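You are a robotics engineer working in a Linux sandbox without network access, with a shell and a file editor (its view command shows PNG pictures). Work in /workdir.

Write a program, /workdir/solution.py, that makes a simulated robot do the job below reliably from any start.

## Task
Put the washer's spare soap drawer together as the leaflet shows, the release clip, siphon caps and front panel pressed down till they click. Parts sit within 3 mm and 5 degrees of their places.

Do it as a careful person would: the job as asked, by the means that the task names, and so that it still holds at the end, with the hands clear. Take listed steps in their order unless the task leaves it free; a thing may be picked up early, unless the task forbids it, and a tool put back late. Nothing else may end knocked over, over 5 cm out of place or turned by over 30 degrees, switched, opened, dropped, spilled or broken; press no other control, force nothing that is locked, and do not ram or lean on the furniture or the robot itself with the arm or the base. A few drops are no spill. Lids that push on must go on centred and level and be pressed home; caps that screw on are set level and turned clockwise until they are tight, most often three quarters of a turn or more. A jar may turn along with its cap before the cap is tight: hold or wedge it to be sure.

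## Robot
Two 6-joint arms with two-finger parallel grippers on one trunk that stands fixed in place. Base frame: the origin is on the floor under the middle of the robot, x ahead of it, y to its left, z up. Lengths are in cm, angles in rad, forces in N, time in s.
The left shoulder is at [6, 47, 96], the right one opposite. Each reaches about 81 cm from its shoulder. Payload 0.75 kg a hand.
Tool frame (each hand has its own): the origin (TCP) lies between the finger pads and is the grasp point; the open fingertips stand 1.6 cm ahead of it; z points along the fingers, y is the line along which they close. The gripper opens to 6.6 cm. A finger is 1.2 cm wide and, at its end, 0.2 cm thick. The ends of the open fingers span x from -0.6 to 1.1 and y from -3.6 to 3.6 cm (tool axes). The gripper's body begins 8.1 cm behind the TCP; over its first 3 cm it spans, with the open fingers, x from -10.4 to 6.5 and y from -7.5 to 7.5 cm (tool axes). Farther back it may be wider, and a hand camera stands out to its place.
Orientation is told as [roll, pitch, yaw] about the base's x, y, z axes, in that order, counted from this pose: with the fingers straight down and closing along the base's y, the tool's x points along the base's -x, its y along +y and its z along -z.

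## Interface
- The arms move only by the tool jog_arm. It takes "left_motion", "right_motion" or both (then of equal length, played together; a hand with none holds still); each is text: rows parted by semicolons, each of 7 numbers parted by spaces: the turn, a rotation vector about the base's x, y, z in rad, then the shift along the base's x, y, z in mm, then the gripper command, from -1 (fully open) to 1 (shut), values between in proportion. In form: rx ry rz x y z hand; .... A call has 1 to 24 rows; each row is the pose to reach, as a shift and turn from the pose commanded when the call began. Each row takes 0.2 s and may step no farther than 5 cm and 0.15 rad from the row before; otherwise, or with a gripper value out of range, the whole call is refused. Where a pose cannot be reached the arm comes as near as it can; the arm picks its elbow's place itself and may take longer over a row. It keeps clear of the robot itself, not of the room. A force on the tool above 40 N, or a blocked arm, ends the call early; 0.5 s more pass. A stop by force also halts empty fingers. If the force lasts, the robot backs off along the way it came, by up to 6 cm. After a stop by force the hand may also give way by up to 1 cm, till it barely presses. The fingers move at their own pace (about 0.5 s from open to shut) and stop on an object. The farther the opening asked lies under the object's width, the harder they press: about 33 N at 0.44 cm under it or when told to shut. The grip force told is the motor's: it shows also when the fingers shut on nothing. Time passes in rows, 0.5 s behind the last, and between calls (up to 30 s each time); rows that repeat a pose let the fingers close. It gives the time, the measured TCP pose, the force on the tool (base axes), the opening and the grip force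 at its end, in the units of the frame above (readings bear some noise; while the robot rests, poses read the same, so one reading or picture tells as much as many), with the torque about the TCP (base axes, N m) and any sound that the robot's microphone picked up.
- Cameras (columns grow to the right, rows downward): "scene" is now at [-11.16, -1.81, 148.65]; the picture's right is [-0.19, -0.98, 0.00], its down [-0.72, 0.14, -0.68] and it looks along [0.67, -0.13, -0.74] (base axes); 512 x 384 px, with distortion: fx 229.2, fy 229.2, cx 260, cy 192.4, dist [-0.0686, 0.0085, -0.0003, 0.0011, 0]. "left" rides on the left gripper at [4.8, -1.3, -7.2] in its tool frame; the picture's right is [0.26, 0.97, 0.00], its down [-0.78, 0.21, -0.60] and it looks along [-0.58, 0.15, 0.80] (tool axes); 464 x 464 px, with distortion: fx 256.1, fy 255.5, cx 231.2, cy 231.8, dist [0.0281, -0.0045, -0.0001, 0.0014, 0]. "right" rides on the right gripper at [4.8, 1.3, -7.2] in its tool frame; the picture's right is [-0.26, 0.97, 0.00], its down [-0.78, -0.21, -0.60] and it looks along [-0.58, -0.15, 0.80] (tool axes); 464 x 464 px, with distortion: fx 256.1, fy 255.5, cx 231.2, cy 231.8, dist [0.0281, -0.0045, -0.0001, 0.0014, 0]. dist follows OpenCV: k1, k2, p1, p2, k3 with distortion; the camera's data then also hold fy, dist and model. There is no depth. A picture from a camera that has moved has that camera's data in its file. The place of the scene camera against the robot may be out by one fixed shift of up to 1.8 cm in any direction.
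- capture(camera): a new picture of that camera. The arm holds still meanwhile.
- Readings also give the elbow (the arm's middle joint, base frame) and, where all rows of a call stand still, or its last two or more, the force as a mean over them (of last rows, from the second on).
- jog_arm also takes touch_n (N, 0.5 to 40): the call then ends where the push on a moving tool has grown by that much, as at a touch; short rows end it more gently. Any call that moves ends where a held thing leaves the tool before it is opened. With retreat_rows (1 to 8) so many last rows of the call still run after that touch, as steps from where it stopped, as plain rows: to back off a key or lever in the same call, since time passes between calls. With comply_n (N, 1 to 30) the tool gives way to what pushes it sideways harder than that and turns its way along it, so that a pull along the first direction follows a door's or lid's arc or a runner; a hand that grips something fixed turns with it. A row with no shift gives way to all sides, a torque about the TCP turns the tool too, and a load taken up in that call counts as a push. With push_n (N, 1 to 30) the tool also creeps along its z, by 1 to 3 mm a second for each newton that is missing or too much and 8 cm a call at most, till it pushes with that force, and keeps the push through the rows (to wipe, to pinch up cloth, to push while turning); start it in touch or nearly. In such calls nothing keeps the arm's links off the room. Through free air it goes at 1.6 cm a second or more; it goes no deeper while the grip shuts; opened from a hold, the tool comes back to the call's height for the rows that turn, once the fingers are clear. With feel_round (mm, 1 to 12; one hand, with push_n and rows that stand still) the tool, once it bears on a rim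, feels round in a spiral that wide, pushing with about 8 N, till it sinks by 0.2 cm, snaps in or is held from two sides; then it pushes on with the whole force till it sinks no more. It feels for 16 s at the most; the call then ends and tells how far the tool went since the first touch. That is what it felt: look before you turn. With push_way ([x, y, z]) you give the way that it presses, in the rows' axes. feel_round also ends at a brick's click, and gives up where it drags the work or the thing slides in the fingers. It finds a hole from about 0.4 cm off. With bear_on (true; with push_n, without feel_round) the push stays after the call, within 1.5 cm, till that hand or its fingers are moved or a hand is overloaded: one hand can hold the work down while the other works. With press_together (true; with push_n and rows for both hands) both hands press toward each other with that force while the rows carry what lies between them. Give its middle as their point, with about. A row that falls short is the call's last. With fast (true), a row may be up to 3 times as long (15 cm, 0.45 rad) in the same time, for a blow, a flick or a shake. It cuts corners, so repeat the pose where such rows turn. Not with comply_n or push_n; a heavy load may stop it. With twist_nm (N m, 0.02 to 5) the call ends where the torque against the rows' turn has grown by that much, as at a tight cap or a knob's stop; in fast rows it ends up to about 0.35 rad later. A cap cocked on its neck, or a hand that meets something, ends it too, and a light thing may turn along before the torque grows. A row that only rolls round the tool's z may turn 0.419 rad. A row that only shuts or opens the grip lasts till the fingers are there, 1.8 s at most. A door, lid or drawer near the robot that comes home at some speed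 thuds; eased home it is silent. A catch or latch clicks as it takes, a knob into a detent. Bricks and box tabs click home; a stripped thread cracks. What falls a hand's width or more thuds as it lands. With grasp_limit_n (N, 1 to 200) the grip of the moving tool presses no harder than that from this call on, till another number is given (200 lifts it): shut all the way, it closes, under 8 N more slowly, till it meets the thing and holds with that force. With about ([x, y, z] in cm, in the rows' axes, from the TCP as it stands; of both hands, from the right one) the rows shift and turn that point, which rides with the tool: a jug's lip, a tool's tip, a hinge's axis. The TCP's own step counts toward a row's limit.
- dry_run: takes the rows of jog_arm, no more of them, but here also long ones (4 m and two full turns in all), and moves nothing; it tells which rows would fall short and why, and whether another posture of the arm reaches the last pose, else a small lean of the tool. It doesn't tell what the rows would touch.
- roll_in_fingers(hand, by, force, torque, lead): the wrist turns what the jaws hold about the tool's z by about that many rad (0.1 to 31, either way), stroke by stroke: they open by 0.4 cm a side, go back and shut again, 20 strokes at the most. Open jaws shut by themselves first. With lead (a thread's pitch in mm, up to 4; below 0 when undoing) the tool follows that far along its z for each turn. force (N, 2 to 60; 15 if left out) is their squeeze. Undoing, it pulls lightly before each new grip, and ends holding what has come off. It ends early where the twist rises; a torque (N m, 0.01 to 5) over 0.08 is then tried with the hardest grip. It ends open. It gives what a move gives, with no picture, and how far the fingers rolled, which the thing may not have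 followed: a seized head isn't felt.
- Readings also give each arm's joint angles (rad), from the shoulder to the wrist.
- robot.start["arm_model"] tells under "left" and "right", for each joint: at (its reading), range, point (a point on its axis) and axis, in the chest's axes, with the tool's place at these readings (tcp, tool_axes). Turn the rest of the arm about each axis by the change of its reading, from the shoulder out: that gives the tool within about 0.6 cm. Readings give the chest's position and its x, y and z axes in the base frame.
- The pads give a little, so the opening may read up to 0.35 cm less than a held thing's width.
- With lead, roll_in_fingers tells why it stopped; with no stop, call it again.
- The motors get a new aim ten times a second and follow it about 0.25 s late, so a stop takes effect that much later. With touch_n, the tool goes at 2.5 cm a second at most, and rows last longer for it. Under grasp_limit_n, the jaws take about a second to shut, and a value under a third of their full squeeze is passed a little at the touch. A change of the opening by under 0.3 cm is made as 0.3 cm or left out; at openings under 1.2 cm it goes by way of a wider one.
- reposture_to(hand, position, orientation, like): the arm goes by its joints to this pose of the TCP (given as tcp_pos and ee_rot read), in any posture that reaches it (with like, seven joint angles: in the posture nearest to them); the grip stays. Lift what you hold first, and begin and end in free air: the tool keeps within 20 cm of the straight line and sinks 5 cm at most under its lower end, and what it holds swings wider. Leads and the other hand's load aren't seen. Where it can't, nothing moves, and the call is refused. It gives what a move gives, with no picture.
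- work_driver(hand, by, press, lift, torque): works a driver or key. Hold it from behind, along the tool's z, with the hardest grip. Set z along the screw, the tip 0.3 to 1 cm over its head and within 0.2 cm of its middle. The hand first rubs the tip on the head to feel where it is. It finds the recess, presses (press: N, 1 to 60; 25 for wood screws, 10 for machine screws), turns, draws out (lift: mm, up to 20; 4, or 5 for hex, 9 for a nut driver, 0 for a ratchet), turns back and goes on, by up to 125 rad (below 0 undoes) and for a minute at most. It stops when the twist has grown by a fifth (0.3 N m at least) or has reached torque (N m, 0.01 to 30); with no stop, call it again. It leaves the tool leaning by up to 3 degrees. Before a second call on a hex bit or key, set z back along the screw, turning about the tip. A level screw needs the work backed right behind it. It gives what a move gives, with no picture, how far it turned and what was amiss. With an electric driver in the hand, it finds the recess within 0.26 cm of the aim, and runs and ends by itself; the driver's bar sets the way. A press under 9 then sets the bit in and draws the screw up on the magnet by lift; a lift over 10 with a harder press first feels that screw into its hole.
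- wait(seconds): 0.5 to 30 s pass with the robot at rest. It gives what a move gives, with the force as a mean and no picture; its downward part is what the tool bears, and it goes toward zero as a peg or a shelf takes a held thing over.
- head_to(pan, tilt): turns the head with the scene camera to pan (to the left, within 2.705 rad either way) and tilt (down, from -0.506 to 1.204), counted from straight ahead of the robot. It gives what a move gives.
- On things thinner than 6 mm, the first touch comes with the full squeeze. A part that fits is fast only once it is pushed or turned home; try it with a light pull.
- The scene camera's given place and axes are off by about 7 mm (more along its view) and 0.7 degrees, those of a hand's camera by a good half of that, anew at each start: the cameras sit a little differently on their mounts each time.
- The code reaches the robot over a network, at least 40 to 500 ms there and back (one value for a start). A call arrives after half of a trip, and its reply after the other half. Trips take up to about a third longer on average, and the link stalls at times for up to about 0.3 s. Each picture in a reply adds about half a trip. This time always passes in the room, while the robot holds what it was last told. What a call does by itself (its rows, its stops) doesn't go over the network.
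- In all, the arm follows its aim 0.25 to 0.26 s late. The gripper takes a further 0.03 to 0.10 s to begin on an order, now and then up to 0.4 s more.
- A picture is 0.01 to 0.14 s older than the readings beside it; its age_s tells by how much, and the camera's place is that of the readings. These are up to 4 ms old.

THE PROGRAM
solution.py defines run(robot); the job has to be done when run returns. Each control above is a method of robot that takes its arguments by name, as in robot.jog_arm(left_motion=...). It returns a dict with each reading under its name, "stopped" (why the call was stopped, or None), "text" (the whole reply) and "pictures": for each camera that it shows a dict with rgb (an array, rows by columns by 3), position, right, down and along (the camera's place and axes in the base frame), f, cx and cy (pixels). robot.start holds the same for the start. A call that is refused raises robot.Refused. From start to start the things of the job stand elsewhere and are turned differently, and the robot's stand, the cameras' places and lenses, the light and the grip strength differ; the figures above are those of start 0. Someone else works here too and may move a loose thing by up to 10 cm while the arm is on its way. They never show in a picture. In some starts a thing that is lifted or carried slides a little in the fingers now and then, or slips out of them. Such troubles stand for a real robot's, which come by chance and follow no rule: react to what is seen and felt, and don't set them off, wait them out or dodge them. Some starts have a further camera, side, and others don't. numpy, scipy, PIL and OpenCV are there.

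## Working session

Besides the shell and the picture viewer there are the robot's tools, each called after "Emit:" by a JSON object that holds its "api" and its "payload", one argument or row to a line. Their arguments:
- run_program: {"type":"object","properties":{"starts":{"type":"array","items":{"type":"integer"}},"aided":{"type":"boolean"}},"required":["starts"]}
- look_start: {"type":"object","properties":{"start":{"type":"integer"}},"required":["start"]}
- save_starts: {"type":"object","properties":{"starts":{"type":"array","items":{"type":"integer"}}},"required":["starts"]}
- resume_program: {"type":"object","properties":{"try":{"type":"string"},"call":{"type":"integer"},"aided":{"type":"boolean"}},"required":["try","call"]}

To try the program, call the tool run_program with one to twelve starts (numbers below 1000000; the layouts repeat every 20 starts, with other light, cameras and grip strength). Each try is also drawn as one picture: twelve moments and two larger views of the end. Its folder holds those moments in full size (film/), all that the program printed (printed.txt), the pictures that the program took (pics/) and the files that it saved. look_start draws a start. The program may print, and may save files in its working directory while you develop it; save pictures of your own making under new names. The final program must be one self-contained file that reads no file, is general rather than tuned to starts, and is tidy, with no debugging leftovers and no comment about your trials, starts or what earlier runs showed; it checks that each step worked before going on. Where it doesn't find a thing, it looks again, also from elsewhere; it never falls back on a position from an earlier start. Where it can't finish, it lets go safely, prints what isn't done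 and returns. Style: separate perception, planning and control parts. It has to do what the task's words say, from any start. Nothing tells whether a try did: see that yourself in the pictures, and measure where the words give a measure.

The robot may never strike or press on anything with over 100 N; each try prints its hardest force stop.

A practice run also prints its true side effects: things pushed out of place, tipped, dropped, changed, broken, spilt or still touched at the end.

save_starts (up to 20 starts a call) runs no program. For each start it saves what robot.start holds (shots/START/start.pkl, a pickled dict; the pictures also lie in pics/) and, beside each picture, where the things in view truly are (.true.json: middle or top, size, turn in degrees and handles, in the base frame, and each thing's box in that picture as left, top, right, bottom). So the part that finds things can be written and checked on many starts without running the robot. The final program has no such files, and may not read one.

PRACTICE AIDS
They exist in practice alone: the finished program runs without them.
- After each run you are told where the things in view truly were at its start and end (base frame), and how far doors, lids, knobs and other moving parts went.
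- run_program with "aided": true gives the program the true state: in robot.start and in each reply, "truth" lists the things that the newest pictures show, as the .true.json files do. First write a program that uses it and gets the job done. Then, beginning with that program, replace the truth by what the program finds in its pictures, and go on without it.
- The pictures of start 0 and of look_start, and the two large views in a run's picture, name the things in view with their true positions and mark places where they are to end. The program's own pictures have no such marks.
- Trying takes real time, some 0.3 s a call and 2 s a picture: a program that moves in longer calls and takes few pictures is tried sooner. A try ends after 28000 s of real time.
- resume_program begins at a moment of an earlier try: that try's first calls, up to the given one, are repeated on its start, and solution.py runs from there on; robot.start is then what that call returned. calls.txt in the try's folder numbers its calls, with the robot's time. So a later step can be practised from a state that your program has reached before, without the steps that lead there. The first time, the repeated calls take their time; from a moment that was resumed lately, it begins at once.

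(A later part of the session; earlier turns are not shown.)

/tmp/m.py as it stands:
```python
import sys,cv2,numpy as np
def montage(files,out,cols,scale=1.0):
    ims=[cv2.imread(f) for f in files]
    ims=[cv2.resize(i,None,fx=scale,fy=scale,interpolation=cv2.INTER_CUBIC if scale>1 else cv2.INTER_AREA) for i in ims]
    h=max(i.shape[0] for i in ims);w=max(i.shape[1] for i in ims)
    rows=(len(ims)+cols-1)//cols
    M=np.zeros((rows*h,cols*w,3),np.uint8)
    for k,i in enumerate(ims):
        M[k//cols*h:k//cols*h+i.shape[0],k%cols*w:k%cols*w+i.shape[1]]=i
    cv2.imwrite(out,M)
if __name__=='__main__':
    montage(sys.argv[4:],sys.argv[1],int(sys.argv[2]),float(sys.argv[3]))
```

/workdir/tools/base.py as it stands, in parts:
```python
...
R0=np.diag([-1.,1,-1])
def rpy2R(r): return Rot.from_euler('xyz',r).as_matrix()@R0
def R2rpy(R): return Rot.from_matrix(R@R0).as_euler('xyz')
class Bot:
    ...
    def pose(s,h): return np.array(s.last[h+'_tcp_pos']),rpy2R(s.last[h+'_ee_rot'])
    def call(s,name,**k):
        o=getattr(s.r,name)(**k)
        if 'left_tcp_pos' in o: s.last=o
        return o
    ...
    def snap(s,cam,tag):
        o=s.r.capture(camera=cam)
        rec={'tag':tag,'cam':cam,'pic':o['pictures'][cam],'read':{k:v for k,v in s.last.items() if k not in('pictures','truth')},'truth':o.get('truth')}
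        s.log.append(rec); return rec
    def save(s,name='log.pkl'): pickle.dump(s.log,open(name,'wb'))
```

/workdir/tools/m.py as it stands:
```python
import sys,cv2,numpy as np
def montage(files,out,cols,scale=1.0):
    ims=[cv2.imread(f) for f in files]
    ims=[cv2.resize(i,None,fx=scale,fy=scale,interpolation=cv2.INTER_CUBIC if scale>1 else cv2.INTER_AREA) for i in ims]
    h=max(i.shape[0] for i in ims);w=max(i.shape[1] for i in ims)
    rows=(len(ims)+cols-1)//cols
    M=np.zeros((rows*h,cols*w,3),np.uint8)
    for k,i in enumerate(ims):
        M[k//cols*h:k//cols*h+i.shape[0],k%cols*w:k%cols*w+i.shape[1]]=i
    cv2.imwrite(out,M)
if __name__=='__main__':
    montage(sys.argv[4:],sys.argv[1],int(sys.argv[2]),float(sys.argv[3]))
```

View /workdir/v/a.png

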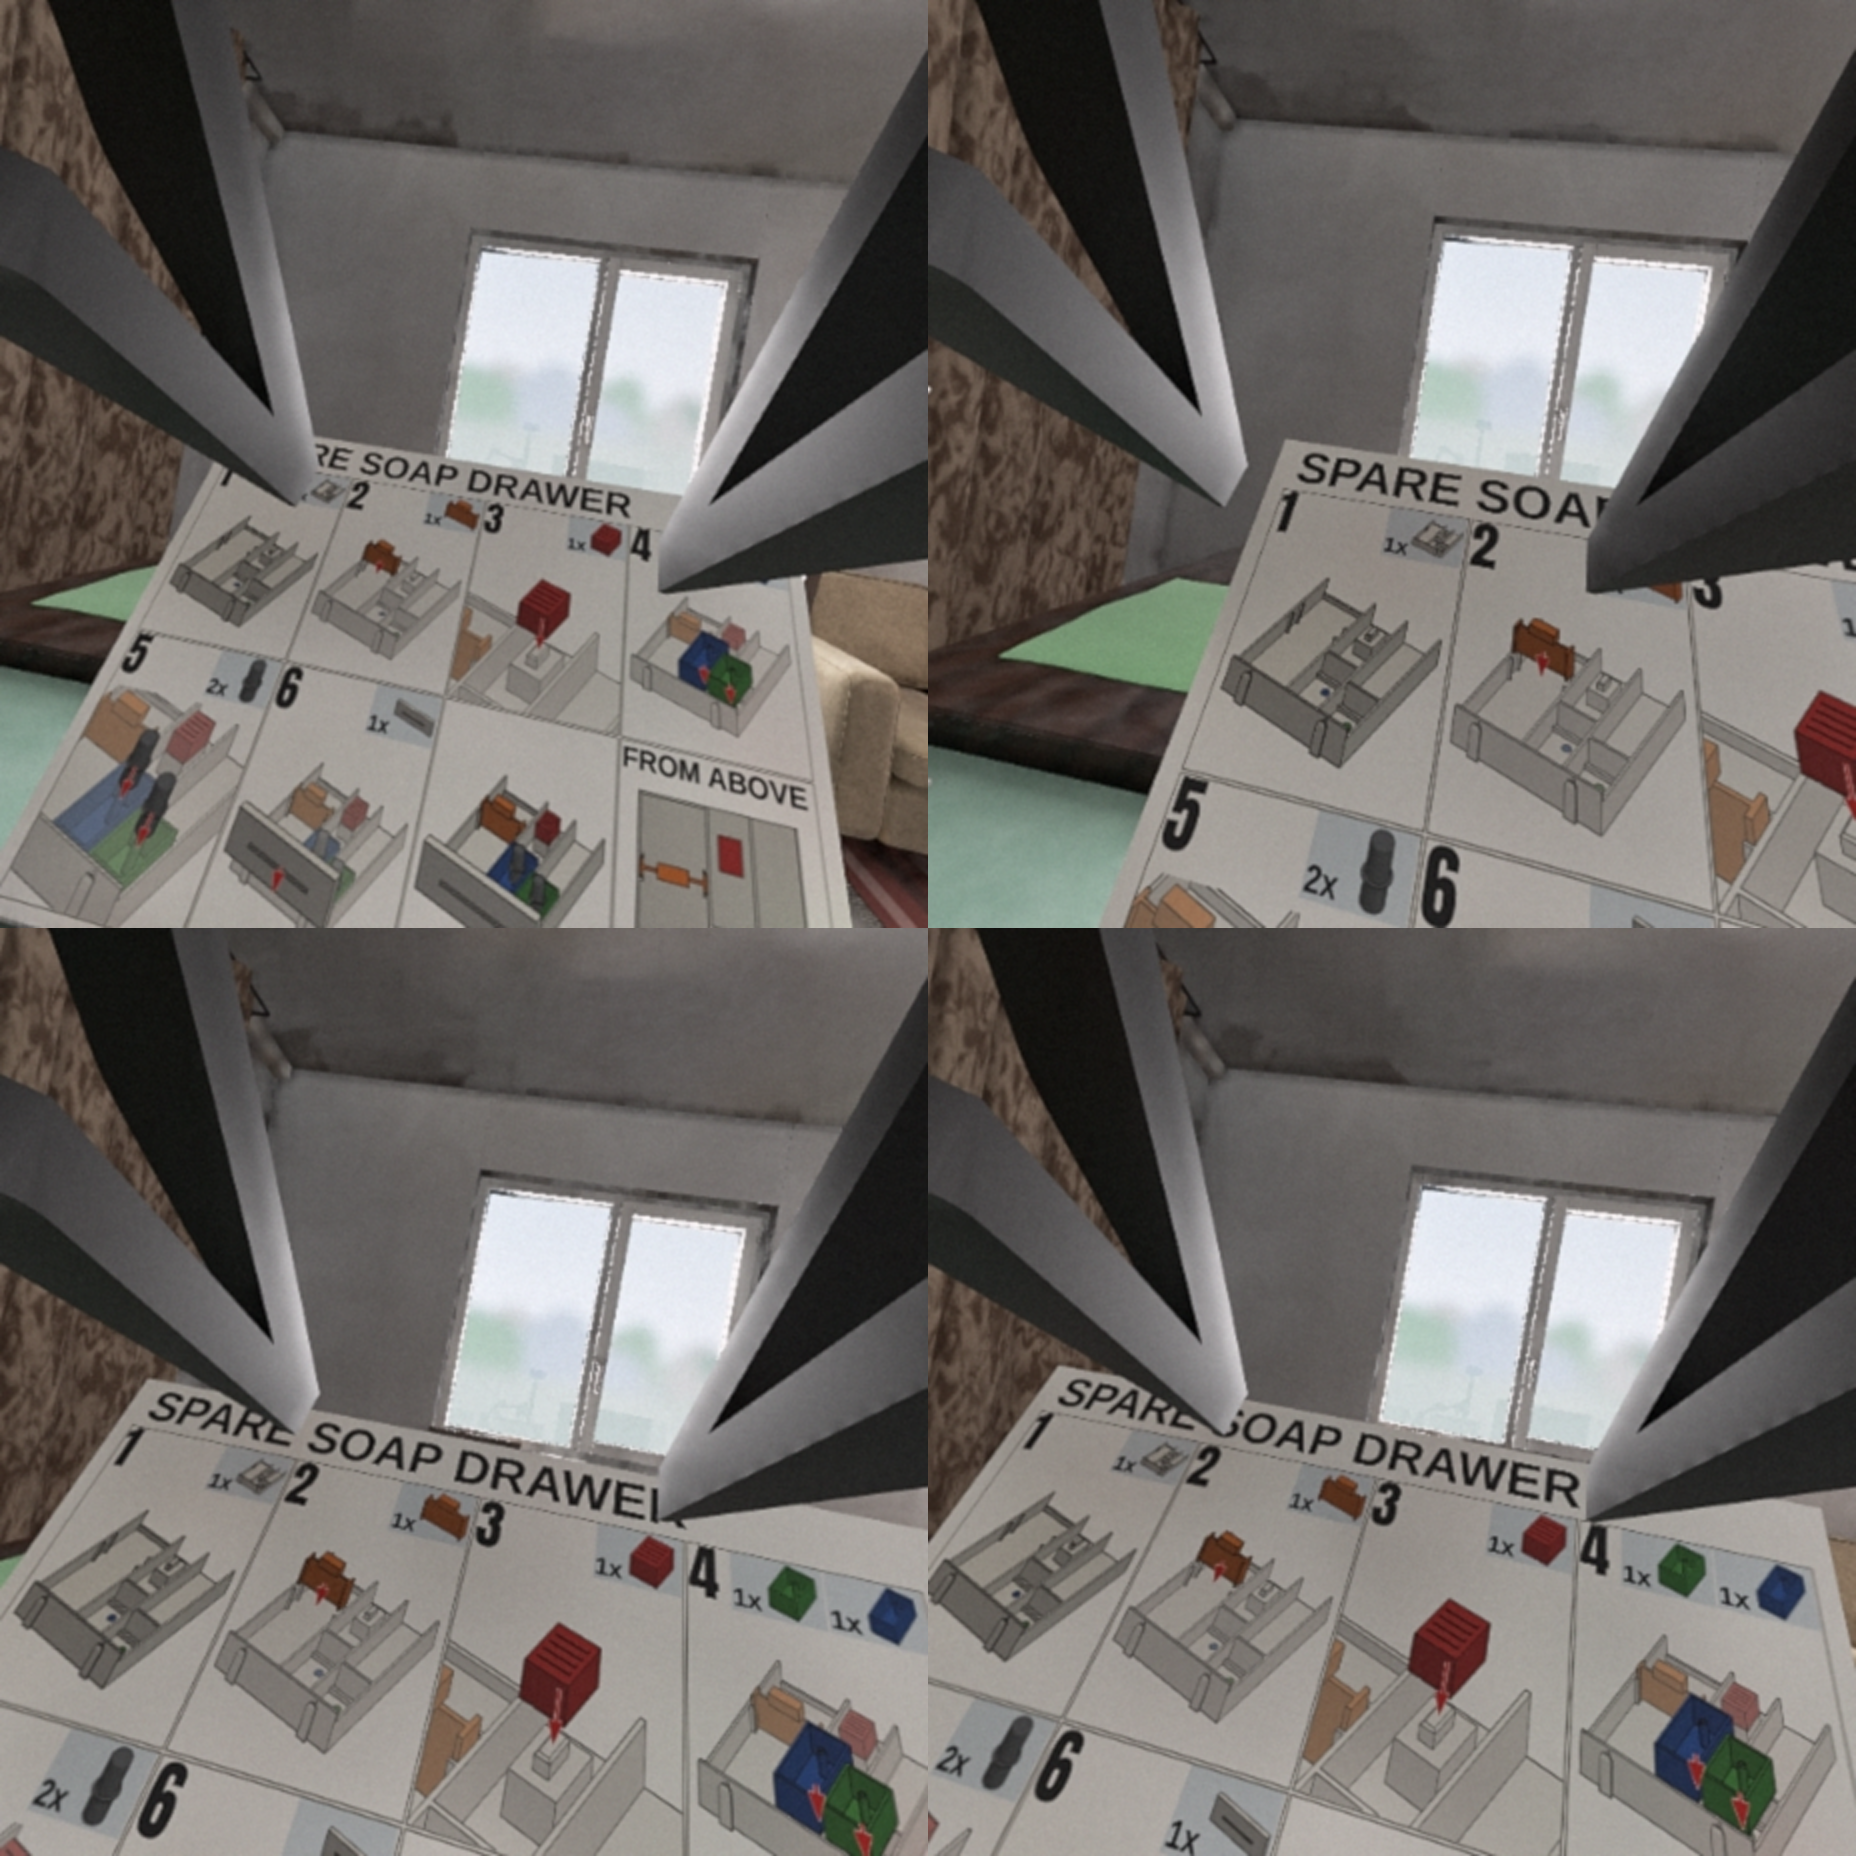

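View /workdir/v/b.png

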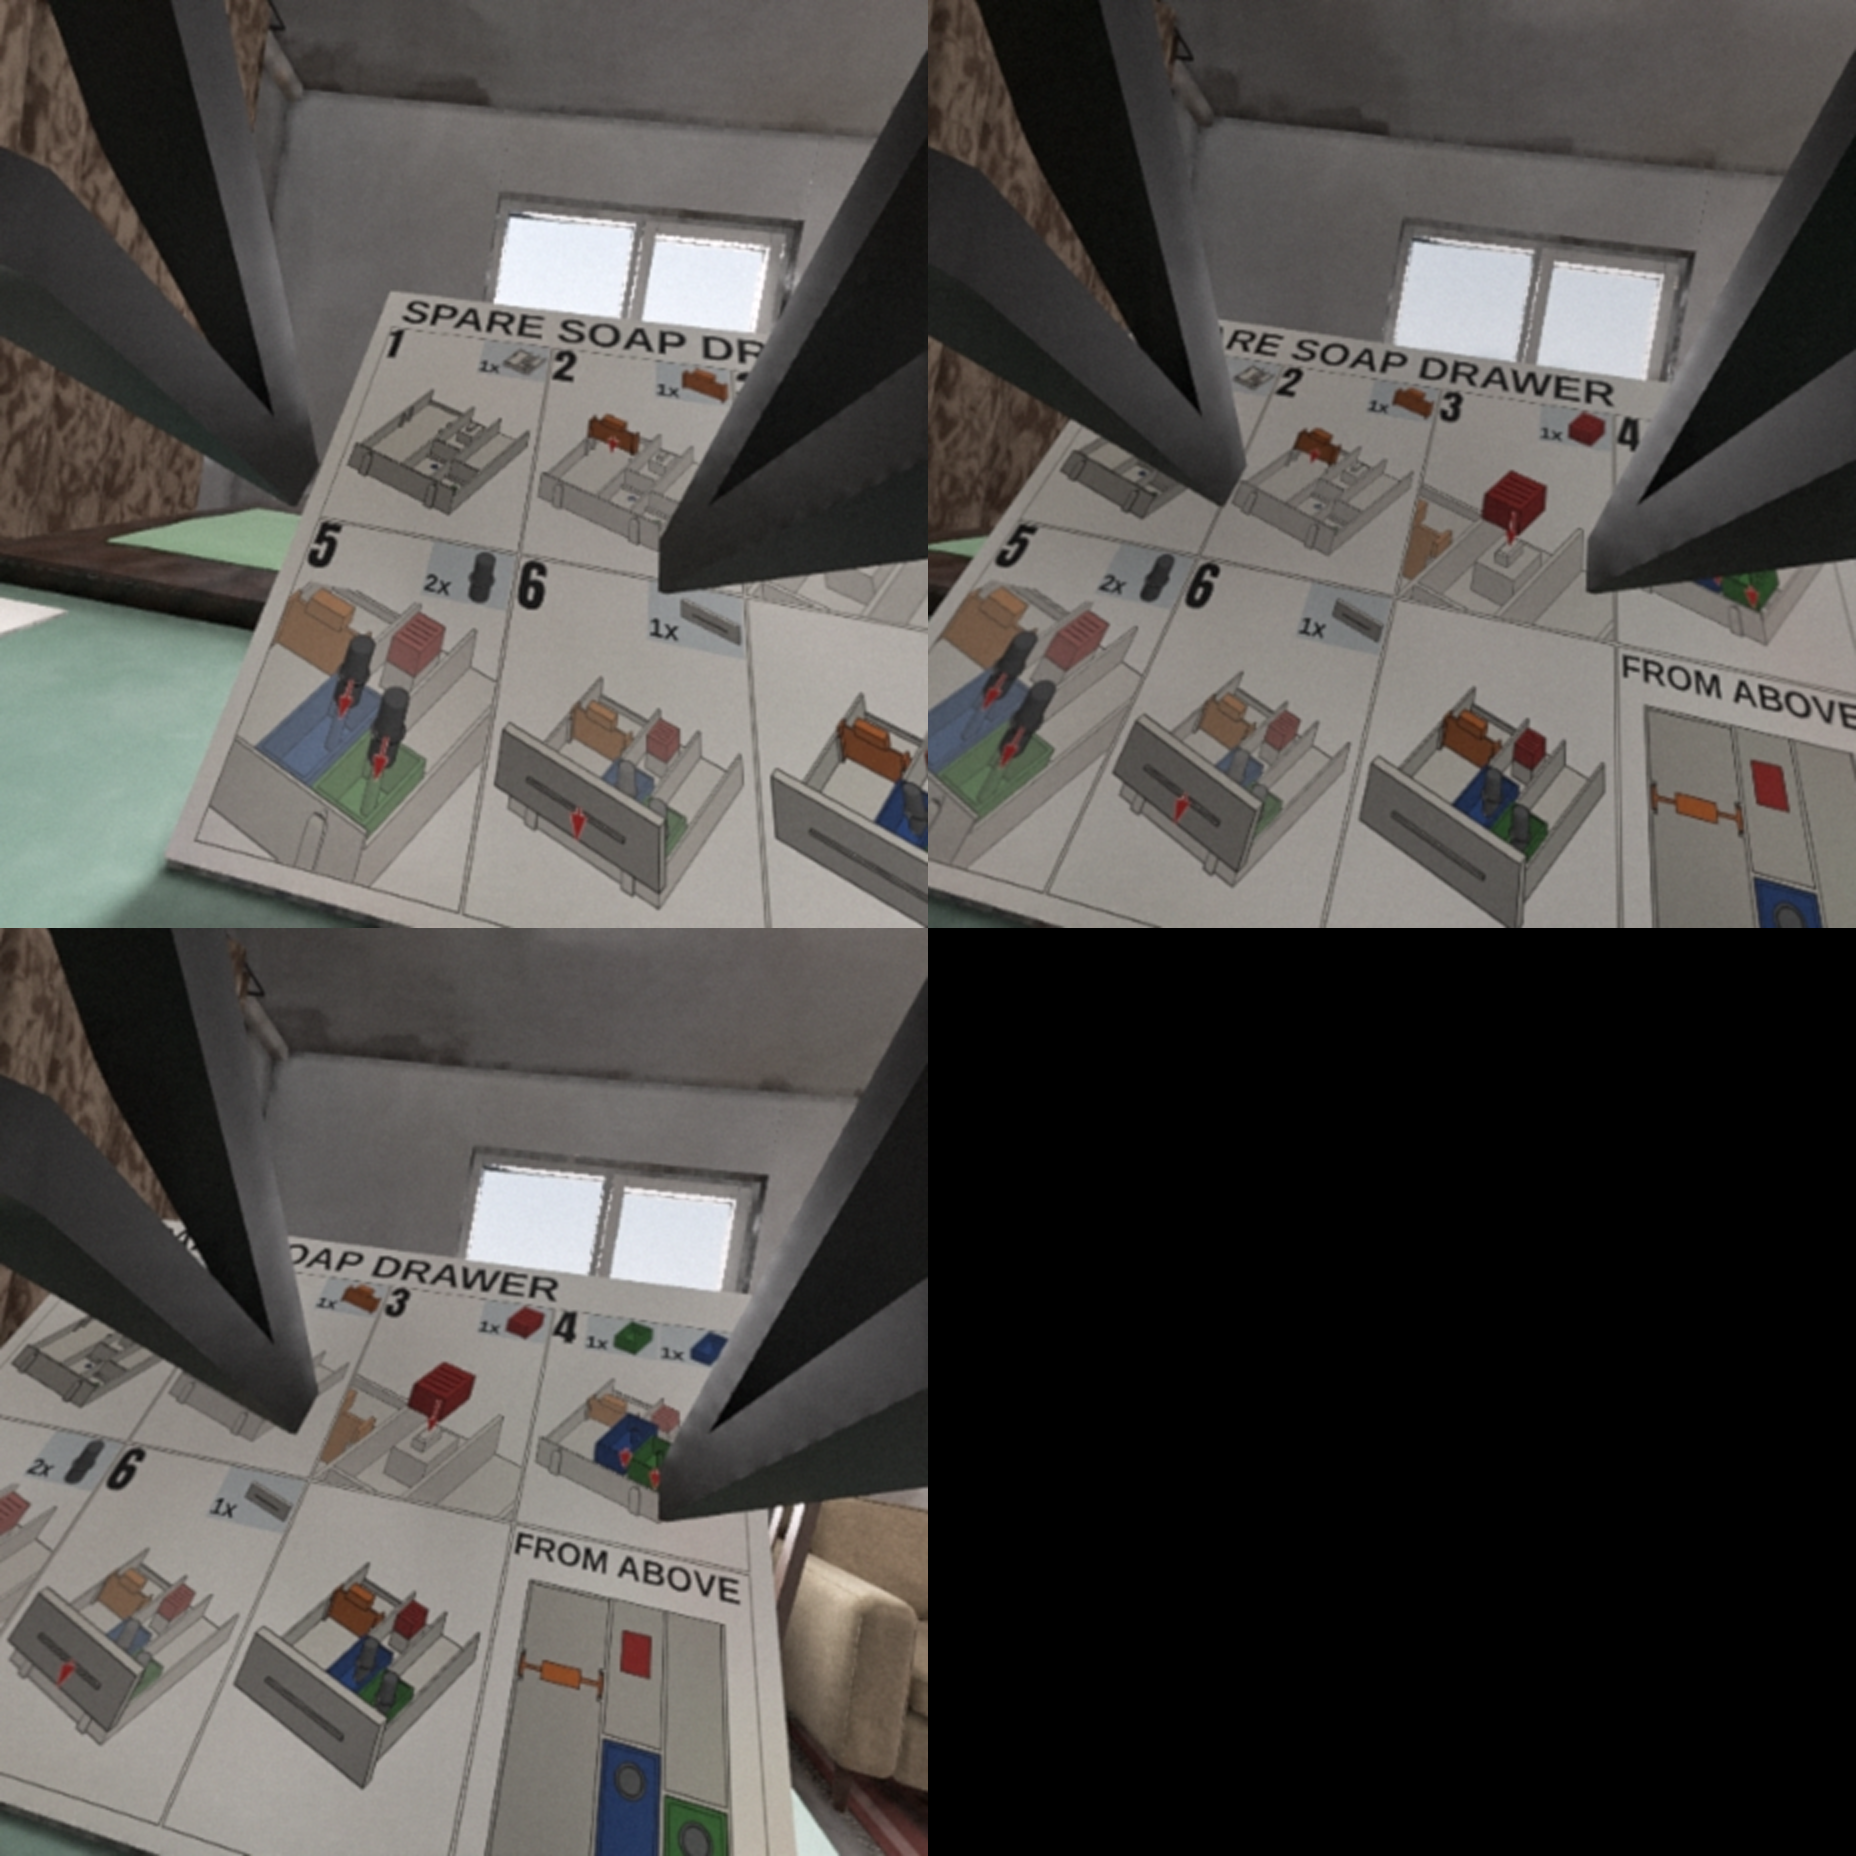

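View /workdir/runs/003_start0/film.png

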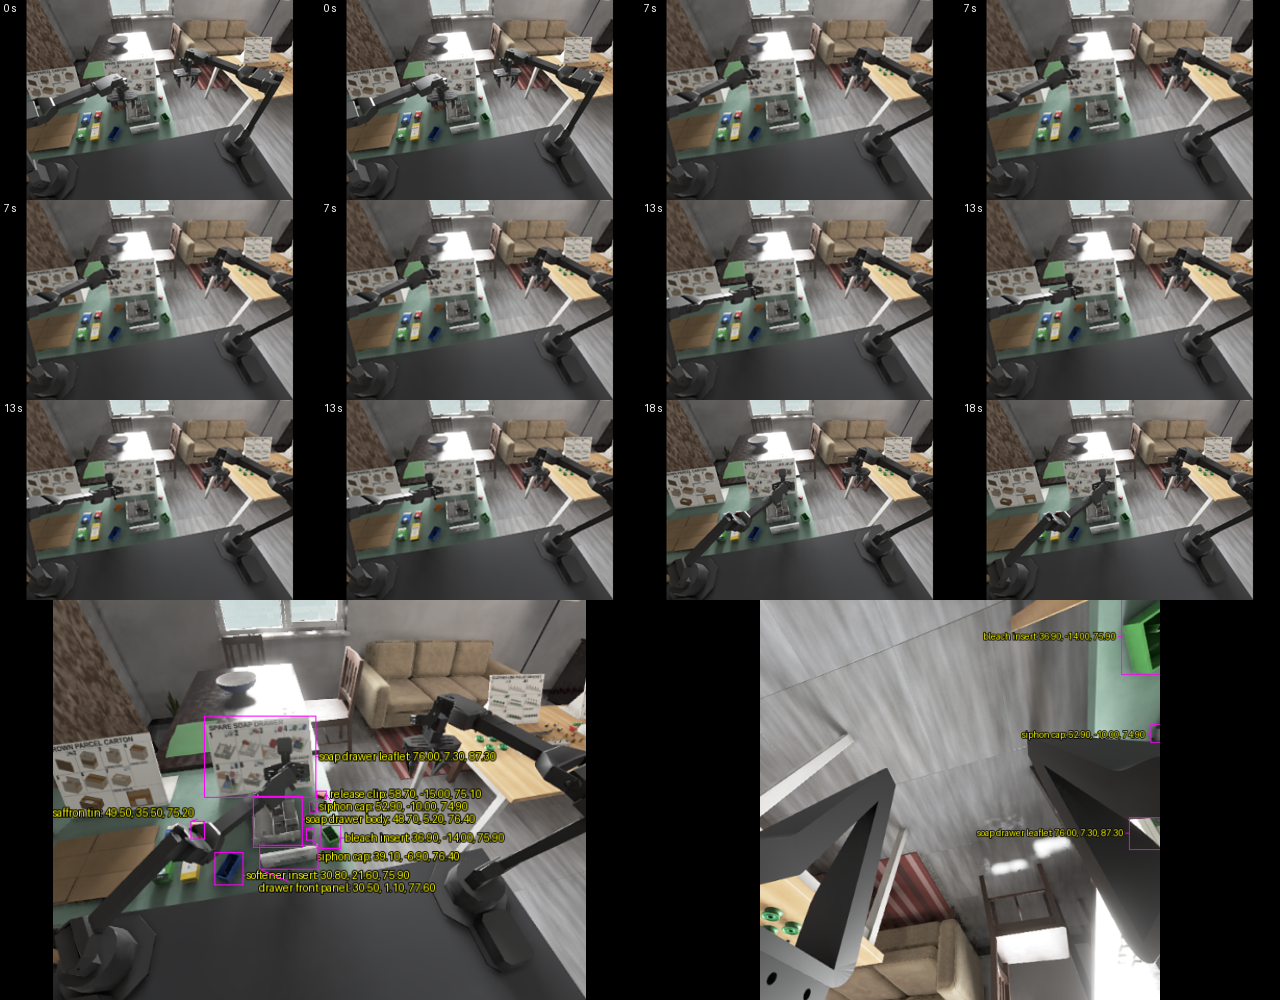

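```bash
cd /workdir
cat >> tools/base.py <<'E'
class Kin:
    def __init__(s,m,chest=(0,0,96.)):
        s.at=np.array(m['at']);s.pt=np.array(m['point'])+chest;s.ax=np.array(m['axis']);s.rng=np.array(m['range'])
        s.tcp=np.array(m['tcp'])+chest; s.R=Rot.from_matrix(np.array(m['tool_axes']).T).as_matrix(); s.idx=[0,1,3,4,5,6]
    def fk(s,q):
        R=np.eye(3);t=np.zeros(3);J=[]
        for i in s.idx:
            a=R@s.ax[i];a/=np.linalg.norm(a);p=R@s.pt[i]+t;J.append((a,p))
            Q=Rot.from_rotvec(a*(q[i]-s.at[i])).as_matrix()
            R=Q@R;t=Q@(t-p)+p
        P=R@s.tcp+t
        return P,R@s.R,np.array([np.r_[np.cross(a,P-p),a] for a,p in J]).T
    def ik(s,p,R,q0):
        q=np.array(q0,float)
        for it in range(60):
            P,Rc,J=s.fk(q);e=np.r_[p-P,20*Rot.from_matrix(R@Rc.T).as_rotvec()];J[3:]*=20
            if np.linalg.norm(e)<1e-3:break
            d=np.linalg.solve(J.T@J+1.0*np.eye(6),J.T@e);d*=min(1,0.4/np.abs(d).max())
            q[s.idx]+=d;q=np.clip(q,s.rng[:,0],s.rng[:,1])
        return q,np.linalg.norm(e)
def mount(rd,h):
    p=rd['pictures'][h];P=np.array(rd[h+'_tcp_pos']);R=rpy2R(rd[h+'_ee_rot'])
    C=np.array([p['right'],p['down'],p['along']]).T
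    return R.T@(p['position']-P),R.T@C
CAMP={'left':np.array([4.8,-1.3,-7.2]),'right':np.array([4.8,1.3,-7.2])}
def toolR(az,tilt,roll):
    "fingers lean by tilt toward azimuth az; roll about the tool's own axis (0: camera on the side away from az)"
    return Rot.from_euler('z',az).as_matrix()@Rot.from_euler('y',-tilt).as_matrix()@Rot.from_euler('z',roll).as_matrix()@R0
E
python3 - <<'E'
import sys;sys.path.insert(0,'/workdir/tools')
from base import *
np.set_printoptions(precision=4,suppress=True)
for i in range(4):
    s=pickle.load(open(f'/workdir/shots/{i}/start.pkl','rb'))
    for h in('left','right'):
        k=Kin(s['arm_model'][h]);P,R,J=k.fk(np.zeros(7));print(h,P,R.ravel());m=mount(s,h);print('   ',m[0],m[1].T.ravel())
    if i==0:
      for h in('left','right'):
        k=Kin(s['arm_model'][h]);P,R,J=k.fk(np.zeros(7));print(J)
        print(np.linalg.norm(k.pt[3]-k.pt[1]),np.linalg.norm(k.pt[5]-k.pt[3]),np.linalg.norm(k.tcp-k.pt[5]))
L=pickle.load(open('/workdir/runs/003_start0/log.pkl','rb'))
s=pickle.load(open(f'/workdir/shots/0/start.pkl','rb'));k=Kin(s['arm_model']['left'])
for r in L:
    P,R,J=k.fk(r['read']['left_joint angles']);print(P-r['read']['left_tcp_pos'],R2rpy(R)-r['read']['left_ee_rot']);m=mount({**r['read'],'pictures':{'left':r['pic']}},'left');print('   ',m[0],m[1].T.ravel())
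E
```

```text
left [ 11.9424  46.9982 175.9735] [ 1.      0.001  -0.0009 -0.001   1.      0.      0.0009 -0.      1.    ]
    [ 4.7572 -1.3559 -7.3172] [ 0.2566  0.9664  0.0017 -0.775   0.2068 -0.5972 -0.5776  0.1519  0.8021]
right [ 11.9418 -46.9934 175.9722] [ 1.     -0.0009 -0.0009  0.0009  1.      0.      0.0009 -0.      1.    ]
    [ 4.8742  1.2757 -7.3325] [-0.2559  0.9667  0.0021 -0.7761 -0.2042 -0.5966 -0.5763 -0.1545  0.8024]
[[-0.0018 79.9735 49.9749 -0.0051 19.9724 -0.0063]
 [-5.9424 -0.0084 -0.0053  0.0101 -0.0033  0.0055]
 [-0.     -5.9424  0.0075  0.      0.0079  0.    ]
 [ 0.      0.0001  0.0001  0.      0.0002  0.    ]
 [ 0.      1.      1.      0.      1.      0.    ]
 [-1.      0.      0.     -1.      0.     -1.    ]]
30.583009989208055 30.002449899966503 19.972415978043315
[[-0.0066 79.9722 49.9713 -0.0067 19.9725 -0.0064]
 [ 5.9418 -0.0062 -0.0039 -0.0054  0.0003 -0.0083]
 [ 0.     -5.9418  0.0125  0.      0.0097 -0.    ]
 [ 0.      0.0001  0.0001 -0.0001 -0.     -0.0001]
 [ 0.      1.      1.      0.0001  1.      0.0001]
 [ 1.      0.      0.      1.     -0.0001  1.    ]]
30.586085071483073 29.99877497498856 19.972503598697884
left [ 11.9625  46.9975 175.981 ] [ 1.      0.0007 -0.0006 -0.0007  1.     -0.      0.0006  0.      1.    ]
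    [ 4.7827 -1.2012 -7.3081] [ 0.256   0.9666  0.0007 -0.7748  0.2056 -0.5978 -0.578   0.1525  0.8017]
right [ 11.9407 -46.996  175.9735] [ 1.     -0.0009 -0.0008  0.0009  1.     -0.0001  0.0008  0.0001  1.    ]
    [ 4.8508  1.2014 -7.3216] [-0.2572  0.9663 -0.     -0.7748 -0.2063 -0.5976 -0.5775 -0.1536  0.8018]
left [ 11.9343  47.0008 175.9696] [ 1.      0.0008 -0.0008 -0.0008  1.     -0.0001  0.0008  0.0001  1.    ]
    [ 4.9652 -1.2964 -7.3192] [ 0.2553  0.9668 -0.0012 -0.7753  0.2039 -0.5979 -0.5778  0.1535  0.8017]
right [ 11.9332 -46.9962 175.9638] [ 1.     -0.0008 -0.001   0.0008  1.      0.      0.001  -0.      1.    ]
    [ 4.7684  1.2903 -7.3787] [-0.2566  0.9665 -0.0009 -0.7759 -0.2064 -0.5961 -0.5763 -0.1523  0.803 ]
left [ 11.9446  47.0021 175.9703] [ 1.      0.001  -0.0008 -0.001   1.      0.0001  0.0008 -0.0001  1.    ]
    [ 4.9632 -1.2213 -7.3562] [ 0.2564  0.9665  0.0003 -0.7759  0.2059 -0.5963 -0.5763  0.1526  0.8028]
right [ 11.952  -46.9969 175.9639] [ 1.     -0.001  -0.0009  0.001   1.      0.      0.0009 -0.      1.    ]
    [ 4.7466  1.2723 -7.3522] [-0.256   0.9666 -0.001  -0.7756 -0.206  -0.5967 -0.577  -0.1521  0.8025]
[ 0.0163  0.0256 -0.0588] [-0.0011  0.0022  0.0032]
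    [ 4.659  -1.3626 -7.2088] [ 0.2552  0.9669  0.0006 -0.7737  0.2046 -0.5995 -0.5798  0.1526  0.8004]
[-0.0645 -0.0173 -0.067 ] [ 0.0008  0.0008 -0.0023]
    [ 4.7495 -1.3539 -7.2685] [ 0.2564  0.9666  0.0045 -0.7748  0.2084 -0.5968 -0.5777  0.1496  0.8024]
[ 0.0044 -0.018   0.0038] [-0.0004 -0.0006  0.001 ]
    [ 4.6758 -1.3945 -7.195 ] [ 0.2582  0.9661  0.0004 -0.7739  0.2071 -0.5985 -0.5783  0.1542  0.8011]
[0.022  0.034  0.0152] [ 0.0009 -0.0018 -0.    ]
    [ 4.8051 -1.3505 -7.1781] [ 0.2554  0.9668 -0.     -0.7759  0.205  -0.5966 -0.5768  0.1524  0.8026]
[-0.0539 -0.0019 -0.0873] [ 0.001   0.0009 -0.0008]
    [ 4.7994 -1.2823 -7.2337] [ 0.2504  0.9681  0.0007 -0.7752  0.2009 -0.5988 -0.5798  0.1495  0.8009]
[-0.0211  0.0013 -0.0099] [ 0.0009  0.0005 -0.0012]
    [ 4.6403 -1.382  -7.2533] [ 0.2575  0.9663  0.     -0.7752  0.2066 -0.597  -0.5769  0.1538  0.8023]
[-0.0505 -0.0529 -0.0152] [ 0.0021 -0.0003 -0.0032]
    [ 4.7505 -1.3601 -7.2727] [ 0.2576  0.9663  0.001  -0.7763  0.2076 -0.5951 -0.5753  0.1525  0.8036]
```

```bash
cd /workdir; cat >> tools/base.py <<'E'
SH={'left':np.array([6,47,96.]),'right':np.array([6,-47,96.])}
CAMR={'left':np.array([[0.2563,0.9666,0],[-0.7752,0.2056,-0.5973],[-0.5774,0.1531,0.8020]]).T,'right':np.array([[-0.2563,0.9666,0],[-0.7752,-0.2056,-0.5973],[-0.5774,-0.1531,0.8020]]).T}
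def aik(h,p,R):
    w=np.array(p)-19.97*R[:,2]-SH[h];r=np.hypot(w[0],w[1]);a=np.arctan2(w[1],w[0]);D=np.hypot(r,w[2])
    L1=np.hypot(30,5.95);o=np.arctan2(5.95,30)
    c=(D*D-L1*L1-900)/(2*L1*30)
    if abs(c)>1:return None
    e=np.arccos(c);q3=e+o;q2=np.arctan2(r,w[2])-np.arctan2(30*np.sin(e),L1+30*np.cos(e))-o
    M=(Rot.from_euler('z',a)*Rot.from_euler('y',q2+q3)).as_matrix().T@R
    q5=np.arccos(M[2,2]);q4=np.arctan2(M[1,2],M[0,2]);q6=np.arctan2(M[2,1],-M[2,0])
    sg=-1 if h=='left' else 1
    return np.array([sg*a,q2,0,q3,sg*q4,q5,sg*q6])
def feasible(h,p,R,m=0.35):
    q=aik(h,p,R)
    return q is not None and q[3]>0.2+m and q[1]<1.15 and 0.25<q[5]<2.1 and abs(q[6])<2.9 and abs(q[4])<2.5
def view_pose(h,T,d,az,el,roll):
    "camera looks at T from distance d, along azimuth az, el below the horizon"
    z=np.array([np.cos(az)*np.cos(el),np.sin(az)*np.cos(el),-np.sin(el)])
    x=np.array([-np.sin(az),np.cos(az),0]);y=np.cross(z,x)
    C=np.array([x,y,z]).T@Rot.from_euler('z',roll).as_matrix()
    R=C@CAMR[h].T;p=np.array(T)-d*z-R@CAMP[h]
    return p,R
def hand_pts(p,R):
    L=[[x,y,1.6] for x in(-.6,1.1) for y in(-3.6,3.6)]+[[x,y,z] for x in(-10.4,6.5) for y in(-7.5,7.5) for z in(-8.1,-11)]
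    return p+np.array(L)@R.T
E
cat tools/base.py > solution.py; cat >> solution.py <<'E'
HOME={'left':[30,35,100],'right':[30,-35,100]}
def move(b,h,p,R):
    p0,Rc=b.pose(h);q0=np.array(b.last[h+'_joint angles']);q1=aik(h,p,R);k=b.kin[h]
    n=int(max(2,np.ceil(np.abs(q1-q0).sum()/0.13)))
    P=[k.fk(q0+(q1-q0)*i/n)[:2] for i in range(n+1)]
    P=[(a+np.array([0,0,4*np.sin(np.pi*i/n)]),c) for i,(a,c) in enumerate(P)]
    for j in range(0,n,24):
        a0,c0=P[j]
        rows=[' '.join('%.4f'%v for v in [*Rot.from_matrix(c@c0.T).as_rotvec(),*((a-a0)*10),b.grip[h]]) for a,c in P[j+1:j+25]]
        try:o=b.call('jog_arm',**{h+'_motion':'; '.join(rows)})
        except b.r.Refused as e:print(e);return
        if o['stopped']:print('STOP',o['stopped']);return
def run(robot):
    b=Bot(robot);b.kin={h:Kin(robot.start['arm_model'][h]) for h in SH}
    for h in SH:print(aik(h,*b.pose(h)),b.last[h+'_joint angles'])
    T={}
    for t in robot.start['truth']:T.setdefault(t['name'],[]).append(t)
    for h in SH:move(b,h,HOME[h],rpy2R([0,0,0]))
    jobs={'left':[],'right':[]}
    body=np.array(T['soap drawer body'][0]['centre'])
    def add(h,name,c,d,dirs):
        for az,el in dirs:
            best=None
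            for roll in np.radians(np.arange(0,360,15)):
                p,R=view_pose(h,c,d,np.radians(az),np.radians(el),roll);P=hand_pts(p,R)
                if feasible(h,p,R) and P[:,2].min()>82.5 and (P[:,0]-0.35*(P[:,2]-74)).max()<64:
                    q=aik(h,p,R);cost=abs(q[6]-q[0])*0.3+abs(q[4])*0.5+R[2,2]
                    if best is None or cost<best[0]:best=(cost,p,R)
            if best:jobs[h].append((name,best[1],best[2]))
            else:print('no view',h,name,az,el)
    add('left','body',body,21,[(0,89),(0,55),(-45,55),(-90,55),(-140,65)])
    add('right','body',body,21,[(45,55),(90,55),(140,65)])
    add('left','bodyF',body+[-8,0,0],16,[(0,89),(0,50),(-60,55)])
    add('left','bodyB',body+[5,2,0],16,[(0,85),(-90,60),(-40,55)])
    add('right','bodyB',body+[5,2,0],17,[(90,60),(45,55)])
    add('left','gate',T['liquid detergent gate'][0]['centre'],16,[(0,89),(30,50),(-60,50),(-130,60)])
    add('left','soft',T['softener insert'][0]['centre'],16,[(0,89),(-27,60),(153,60),(60,55)])
    add('right','bleach',T['bleach insert'][0]['centre'],16,[(0,89),(18,60),(108,60)])
    add('right','cap',T['siphon cap'][0]['centre'],16,[(0,50),(90,50)])
    add('right','cap',T['siphon cap'][1]['centre'],17,[(0,80),(0,50),(90,50)])
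    add('right','clip',T['release clip'][0]['centre'],17,[(0,75),(0,50),(70,50)])
    add('left','panel',T['drawer front panel'][0]['centre'],19,[(0,89),(0,50),(180,55),(-135,55)])
    for h in SH:
        for name,p,R in jobs[h]:
            move(b,h,p,R);b.snap(h,name);print(len(b.log)-1,name,np.round(b.pose(h)[0]-p,2))
        move(b,h,HOME[h],rpy2R([0,0,0]))
    b.save()
E
```

```text
(no output)
```

Emit:
{"api": "run_program", "payload": {
  "starts": [0],
  "aided": true
}}

```text
start 0: the program ran to its end; ended at 111 s after 36 calls; force stops 0; side effects: none; picture: runs/004_start0/film.png
truly, at the start (base frame, cm): soap drawer body middle [48.7, 5.2, 76.4], turned -88.0 degrees; softener insert middle [30.8, 21.6, 75.9], turned 63.0 degrees; bleach insert middle [36.9, -14.0, 75.9], turned 108.0 degrees; liquid detergent gate middle [53.0, 20.1, 76.8], turned 124.0 degrees; siphon cap middle [39.1, -6.9, 76.4], turned -20.0 degrees; siphon cap middle [52.9, -10.0, 74.9], turned 0.0 degrees; release clip middle [58.7, -15.0, 75.1], turned -35.0 degrees; drawer front panel middle [30.5, 1.1, 77.6], turned -89.0 degrees; almond nougat box middle [35.0, 35.0, 75.3], turned -88.0 degrees; saffron tin middle [49.5, 35.5, 75.2], turned -95.0 degrees; olive soap box middle [34.0, 43.8, 75.7], turned -88.0 degrees; sewing kit tin middle [48.0, 44.0, 75.2], turned -92.0 degrees; soap drawer leaflet middle [76.0, 7.3, 87.3], turned -92.0 degrees
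truly, at the end (base frame, cm): soap drawer body middle [48.7, 5.2, 76.4], turned -88.0 degrees; softener insert middle [30.8, 21.6, 75.9], turned 63.0 degrees; bleach insert middle [36.9, -14.0, 75.9], turned 108.0 degrees; liquid detergent gate middle [53.0, 20.1, 76.8], turned 124.0 degrees; siphon cap middle [39.1, -6.9, 76.4], turned -20.0 degrees; siphon cap middle [52.9, -10.0, 74.9], turned 0.0 degrees; release clip middle [58.7, -15.0, 75.1], turned -35.0 degrees; drawer front panel middle [30.5, 1.1, 77.6], turned -89.0 degrees; almond nougat box middle [35.0, 35.0, 75.3], turned -88.0 degrees; olive soap box middle [34.0, 43.8, 75.7], turned -88.0 degrees; saffron tin middle [49.5, 35.5, 75.2], turned -95.0 degrees; sewing kit tin middle [48.0, 44.0, 75.2], turned -92.0 degrees; brown parcel carton back bottom flap middle [31.6, 62.5, 75.2], turned to 0.0 degrees (shut 90.0, open 0.0); brown parcel carton back wall middle [41.0, 62.5, 75.2], turned to 178.0 degrees (shut 90.0, open 0.0); brown parcel carton back top flap middle [50.4, 62.5, 75.2], turned to 0.0 degrees (shut 90.0, open 0.0)
truly, parts that move: brown parcel carton right bottom flap turns from 90 (shut) to 0 (open) degrees: -0 at the start, -0 to -0 on the way, -0 at the end; brown parcel carton back bottom flap turns from 90 (shut) to 0 (open) degrees: 0 at the start, 0 to 0 on the way, 0 at the end; brown parcel carton back wall turns from 90 (shut) to 0 (open) degrees: 178 at the start, 178 to 178 on the way, 178 at the end; brown parcel carton right top flap turns from 90 (shut) to 0 (open) degrees: -0 at the start, -0 to -0 on the way, -0 at the end; brown parcel carton back top flap turns from 90 (shut) to 0 (open) degrees: 0 at the start, 0 to 0 on the way, 0 at the end; brown parcel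 carton right wall turns from 90 (shut) to 0 (open) degrees: 2 at the start, 2 to 2 on the way, 2 at the end
[ 9.26046288e-01  3.84021612e-01  0.00000000e+00  1.32516766e+00
 -1.33068004e-03  1.44899416e+00  9.20155922e-01] [0.925, 0.384, 0.0, 1.326, 0.0, 1.449, 0.92]
[ 5.54419626e-01  1.44877016e-01  0.00000000e+00  1.50763626e+00
 -5.28966552e-04  1.50349183e+00  5.51411003e-01] [0.555, 0.145, 0.0, 1.508, 0.0, 1.504, 0.55]
no view left bodyF 0 89
no view left bodyF 0 50
no view left bodyF -60 55
no view left bodyB 0 85
no view left bodyB -90 60
no view left bodyB -40 55
no view right bodyB 90 60
no view right bodyB 45 55
no view left gate 0 89
no view left gate 30 50
no view left gate -60 50
no view left gate -130 60
no view left soft 0 89
no view left soft -27 60
no view left soft 153 60
no view left soft 60 55
no view right bleach 0 89
no view right bleach 18 60
no view right bleach 108 60
no view right cap 0 50
no view right cap 90 50
no view right cap 0 80
no view right cap 0 50
no view right cap 90 50
no view right clip 0 75
no view right clip 0 50
no view right clip 70 50
0 body [-0.22  0.21 -0.29]
1 body [ 0.06 -0.05 -1.12]
2 body [-0.12 -0.22 -0.03]
3 body [0.08 0.1  1.05]
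4 body [ 0.13 -0.02  0.07]
5 panel [ 0.36  0.23 -1.09]
6 panel [-0.2   0.07  0.28]
7 panel [-0.22 -0.09  0.66]
8 panel [ 0.24 -0.26  0.47]
9 body [-0.27 -0.37 -0.5 ]
10 body [ 0.27  0.12 -0.61]
11 body [-0.3   0.03 -1.44]
```

```bash
cd /workdir; cat > tools/dump.py <<'E'
import sys,pickle,cv2,numpy as np
# dump.py log out cols scale idx...
L=pickle.load(open(sys.argv[1],'rb'));out=sys.argv[2];cols=int(sys.argv[3]);sc=float(sys.argv[4]);ims=[]
for i in map(int,sys.argv[5:]):
    im=L[i]['pic']['rgb'][:,:,::-1].astype(np.float32)
    im=np.clip((im/np.percentile(im,99))**0.8*240,0,255).astype(np.uint8)
    im=cv2.resize(im,None,fx=sc,fy=sc,interpolation=cv2.INTER_CUBIC)
    cv2.putText(im,f"{i} {L[i]['tag']}",(5,18),0,0.6,(0,255,255),1);ims.append(im)
while len(ims)%cols:ims.append(ims[0]*0)
cv2.imwrite(out,np.vstack([np.hstack(ims[i:i+cols]) for i in range(0,len(ims),cols)]))
E
python3 tools/dump.py runs/004_start0/log.pkl v/a.png 3 1.3 0 1 3 4 10 7
python3 - <<'E'
s=open('/workdir/solution.py').read()
s=s.replace("P[:,2].min()>82.5 and","clear(P,robot.start['truth'])>2.2 and")
s=s.replace("def run(robot):","""def clear(P,truth):
    P=np.vstack([P,(P[0]+P[1])/2]);m=P[:,2].min()-74
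    for t in truth:
        if 'leaflet' in t['name']:continue
        L=(P-t['centre'])@Rot.from_euler('z',t['yaw'],degrees=True).as_matrix();h=np.array(t['size'])/2
        if t['tilt']:h=np.array([2.4,2.4,1])
        m=min(m,np.linalg.norm(np.maximum(np.abs(L)-h,0),axis=1).min())
    return m
def run(robot):""")
s=s.replace("""            best=None
            for roll in np.radians(np.arange(0,360,15)):
                p,R=view_pose(h,c,d,""","""            best=None
            for dd,roll in [(dd,r) for dd in np.arange(d-2,d+5,1.) for r in np.radians(np.arange(0,360,15))]:
                p,R=view_pose(h,c,dd,""").replace("+R[2,2]","+R[2,2]+dd")
s=s.replace("add('left','body',body,21,[(0,89),(0,55),(-45,55),(-90,55),(-140,65)])","").replace("add('right','body',body,21,[(45,55),(90,55),(140,65)])","")
s=s.replace("add('left','panel',T['drawer front panel'][0]['centre'],19,[(0,89),(0,50),(180,55),(-135,55)])","")
s=s.replace("4*np.sin(np.pi*i/n)","7*np.sin(np.pi*i/n)**.6")
open('/workdir/solution.py','w').write(s)
E
```

```text
(no output)
```

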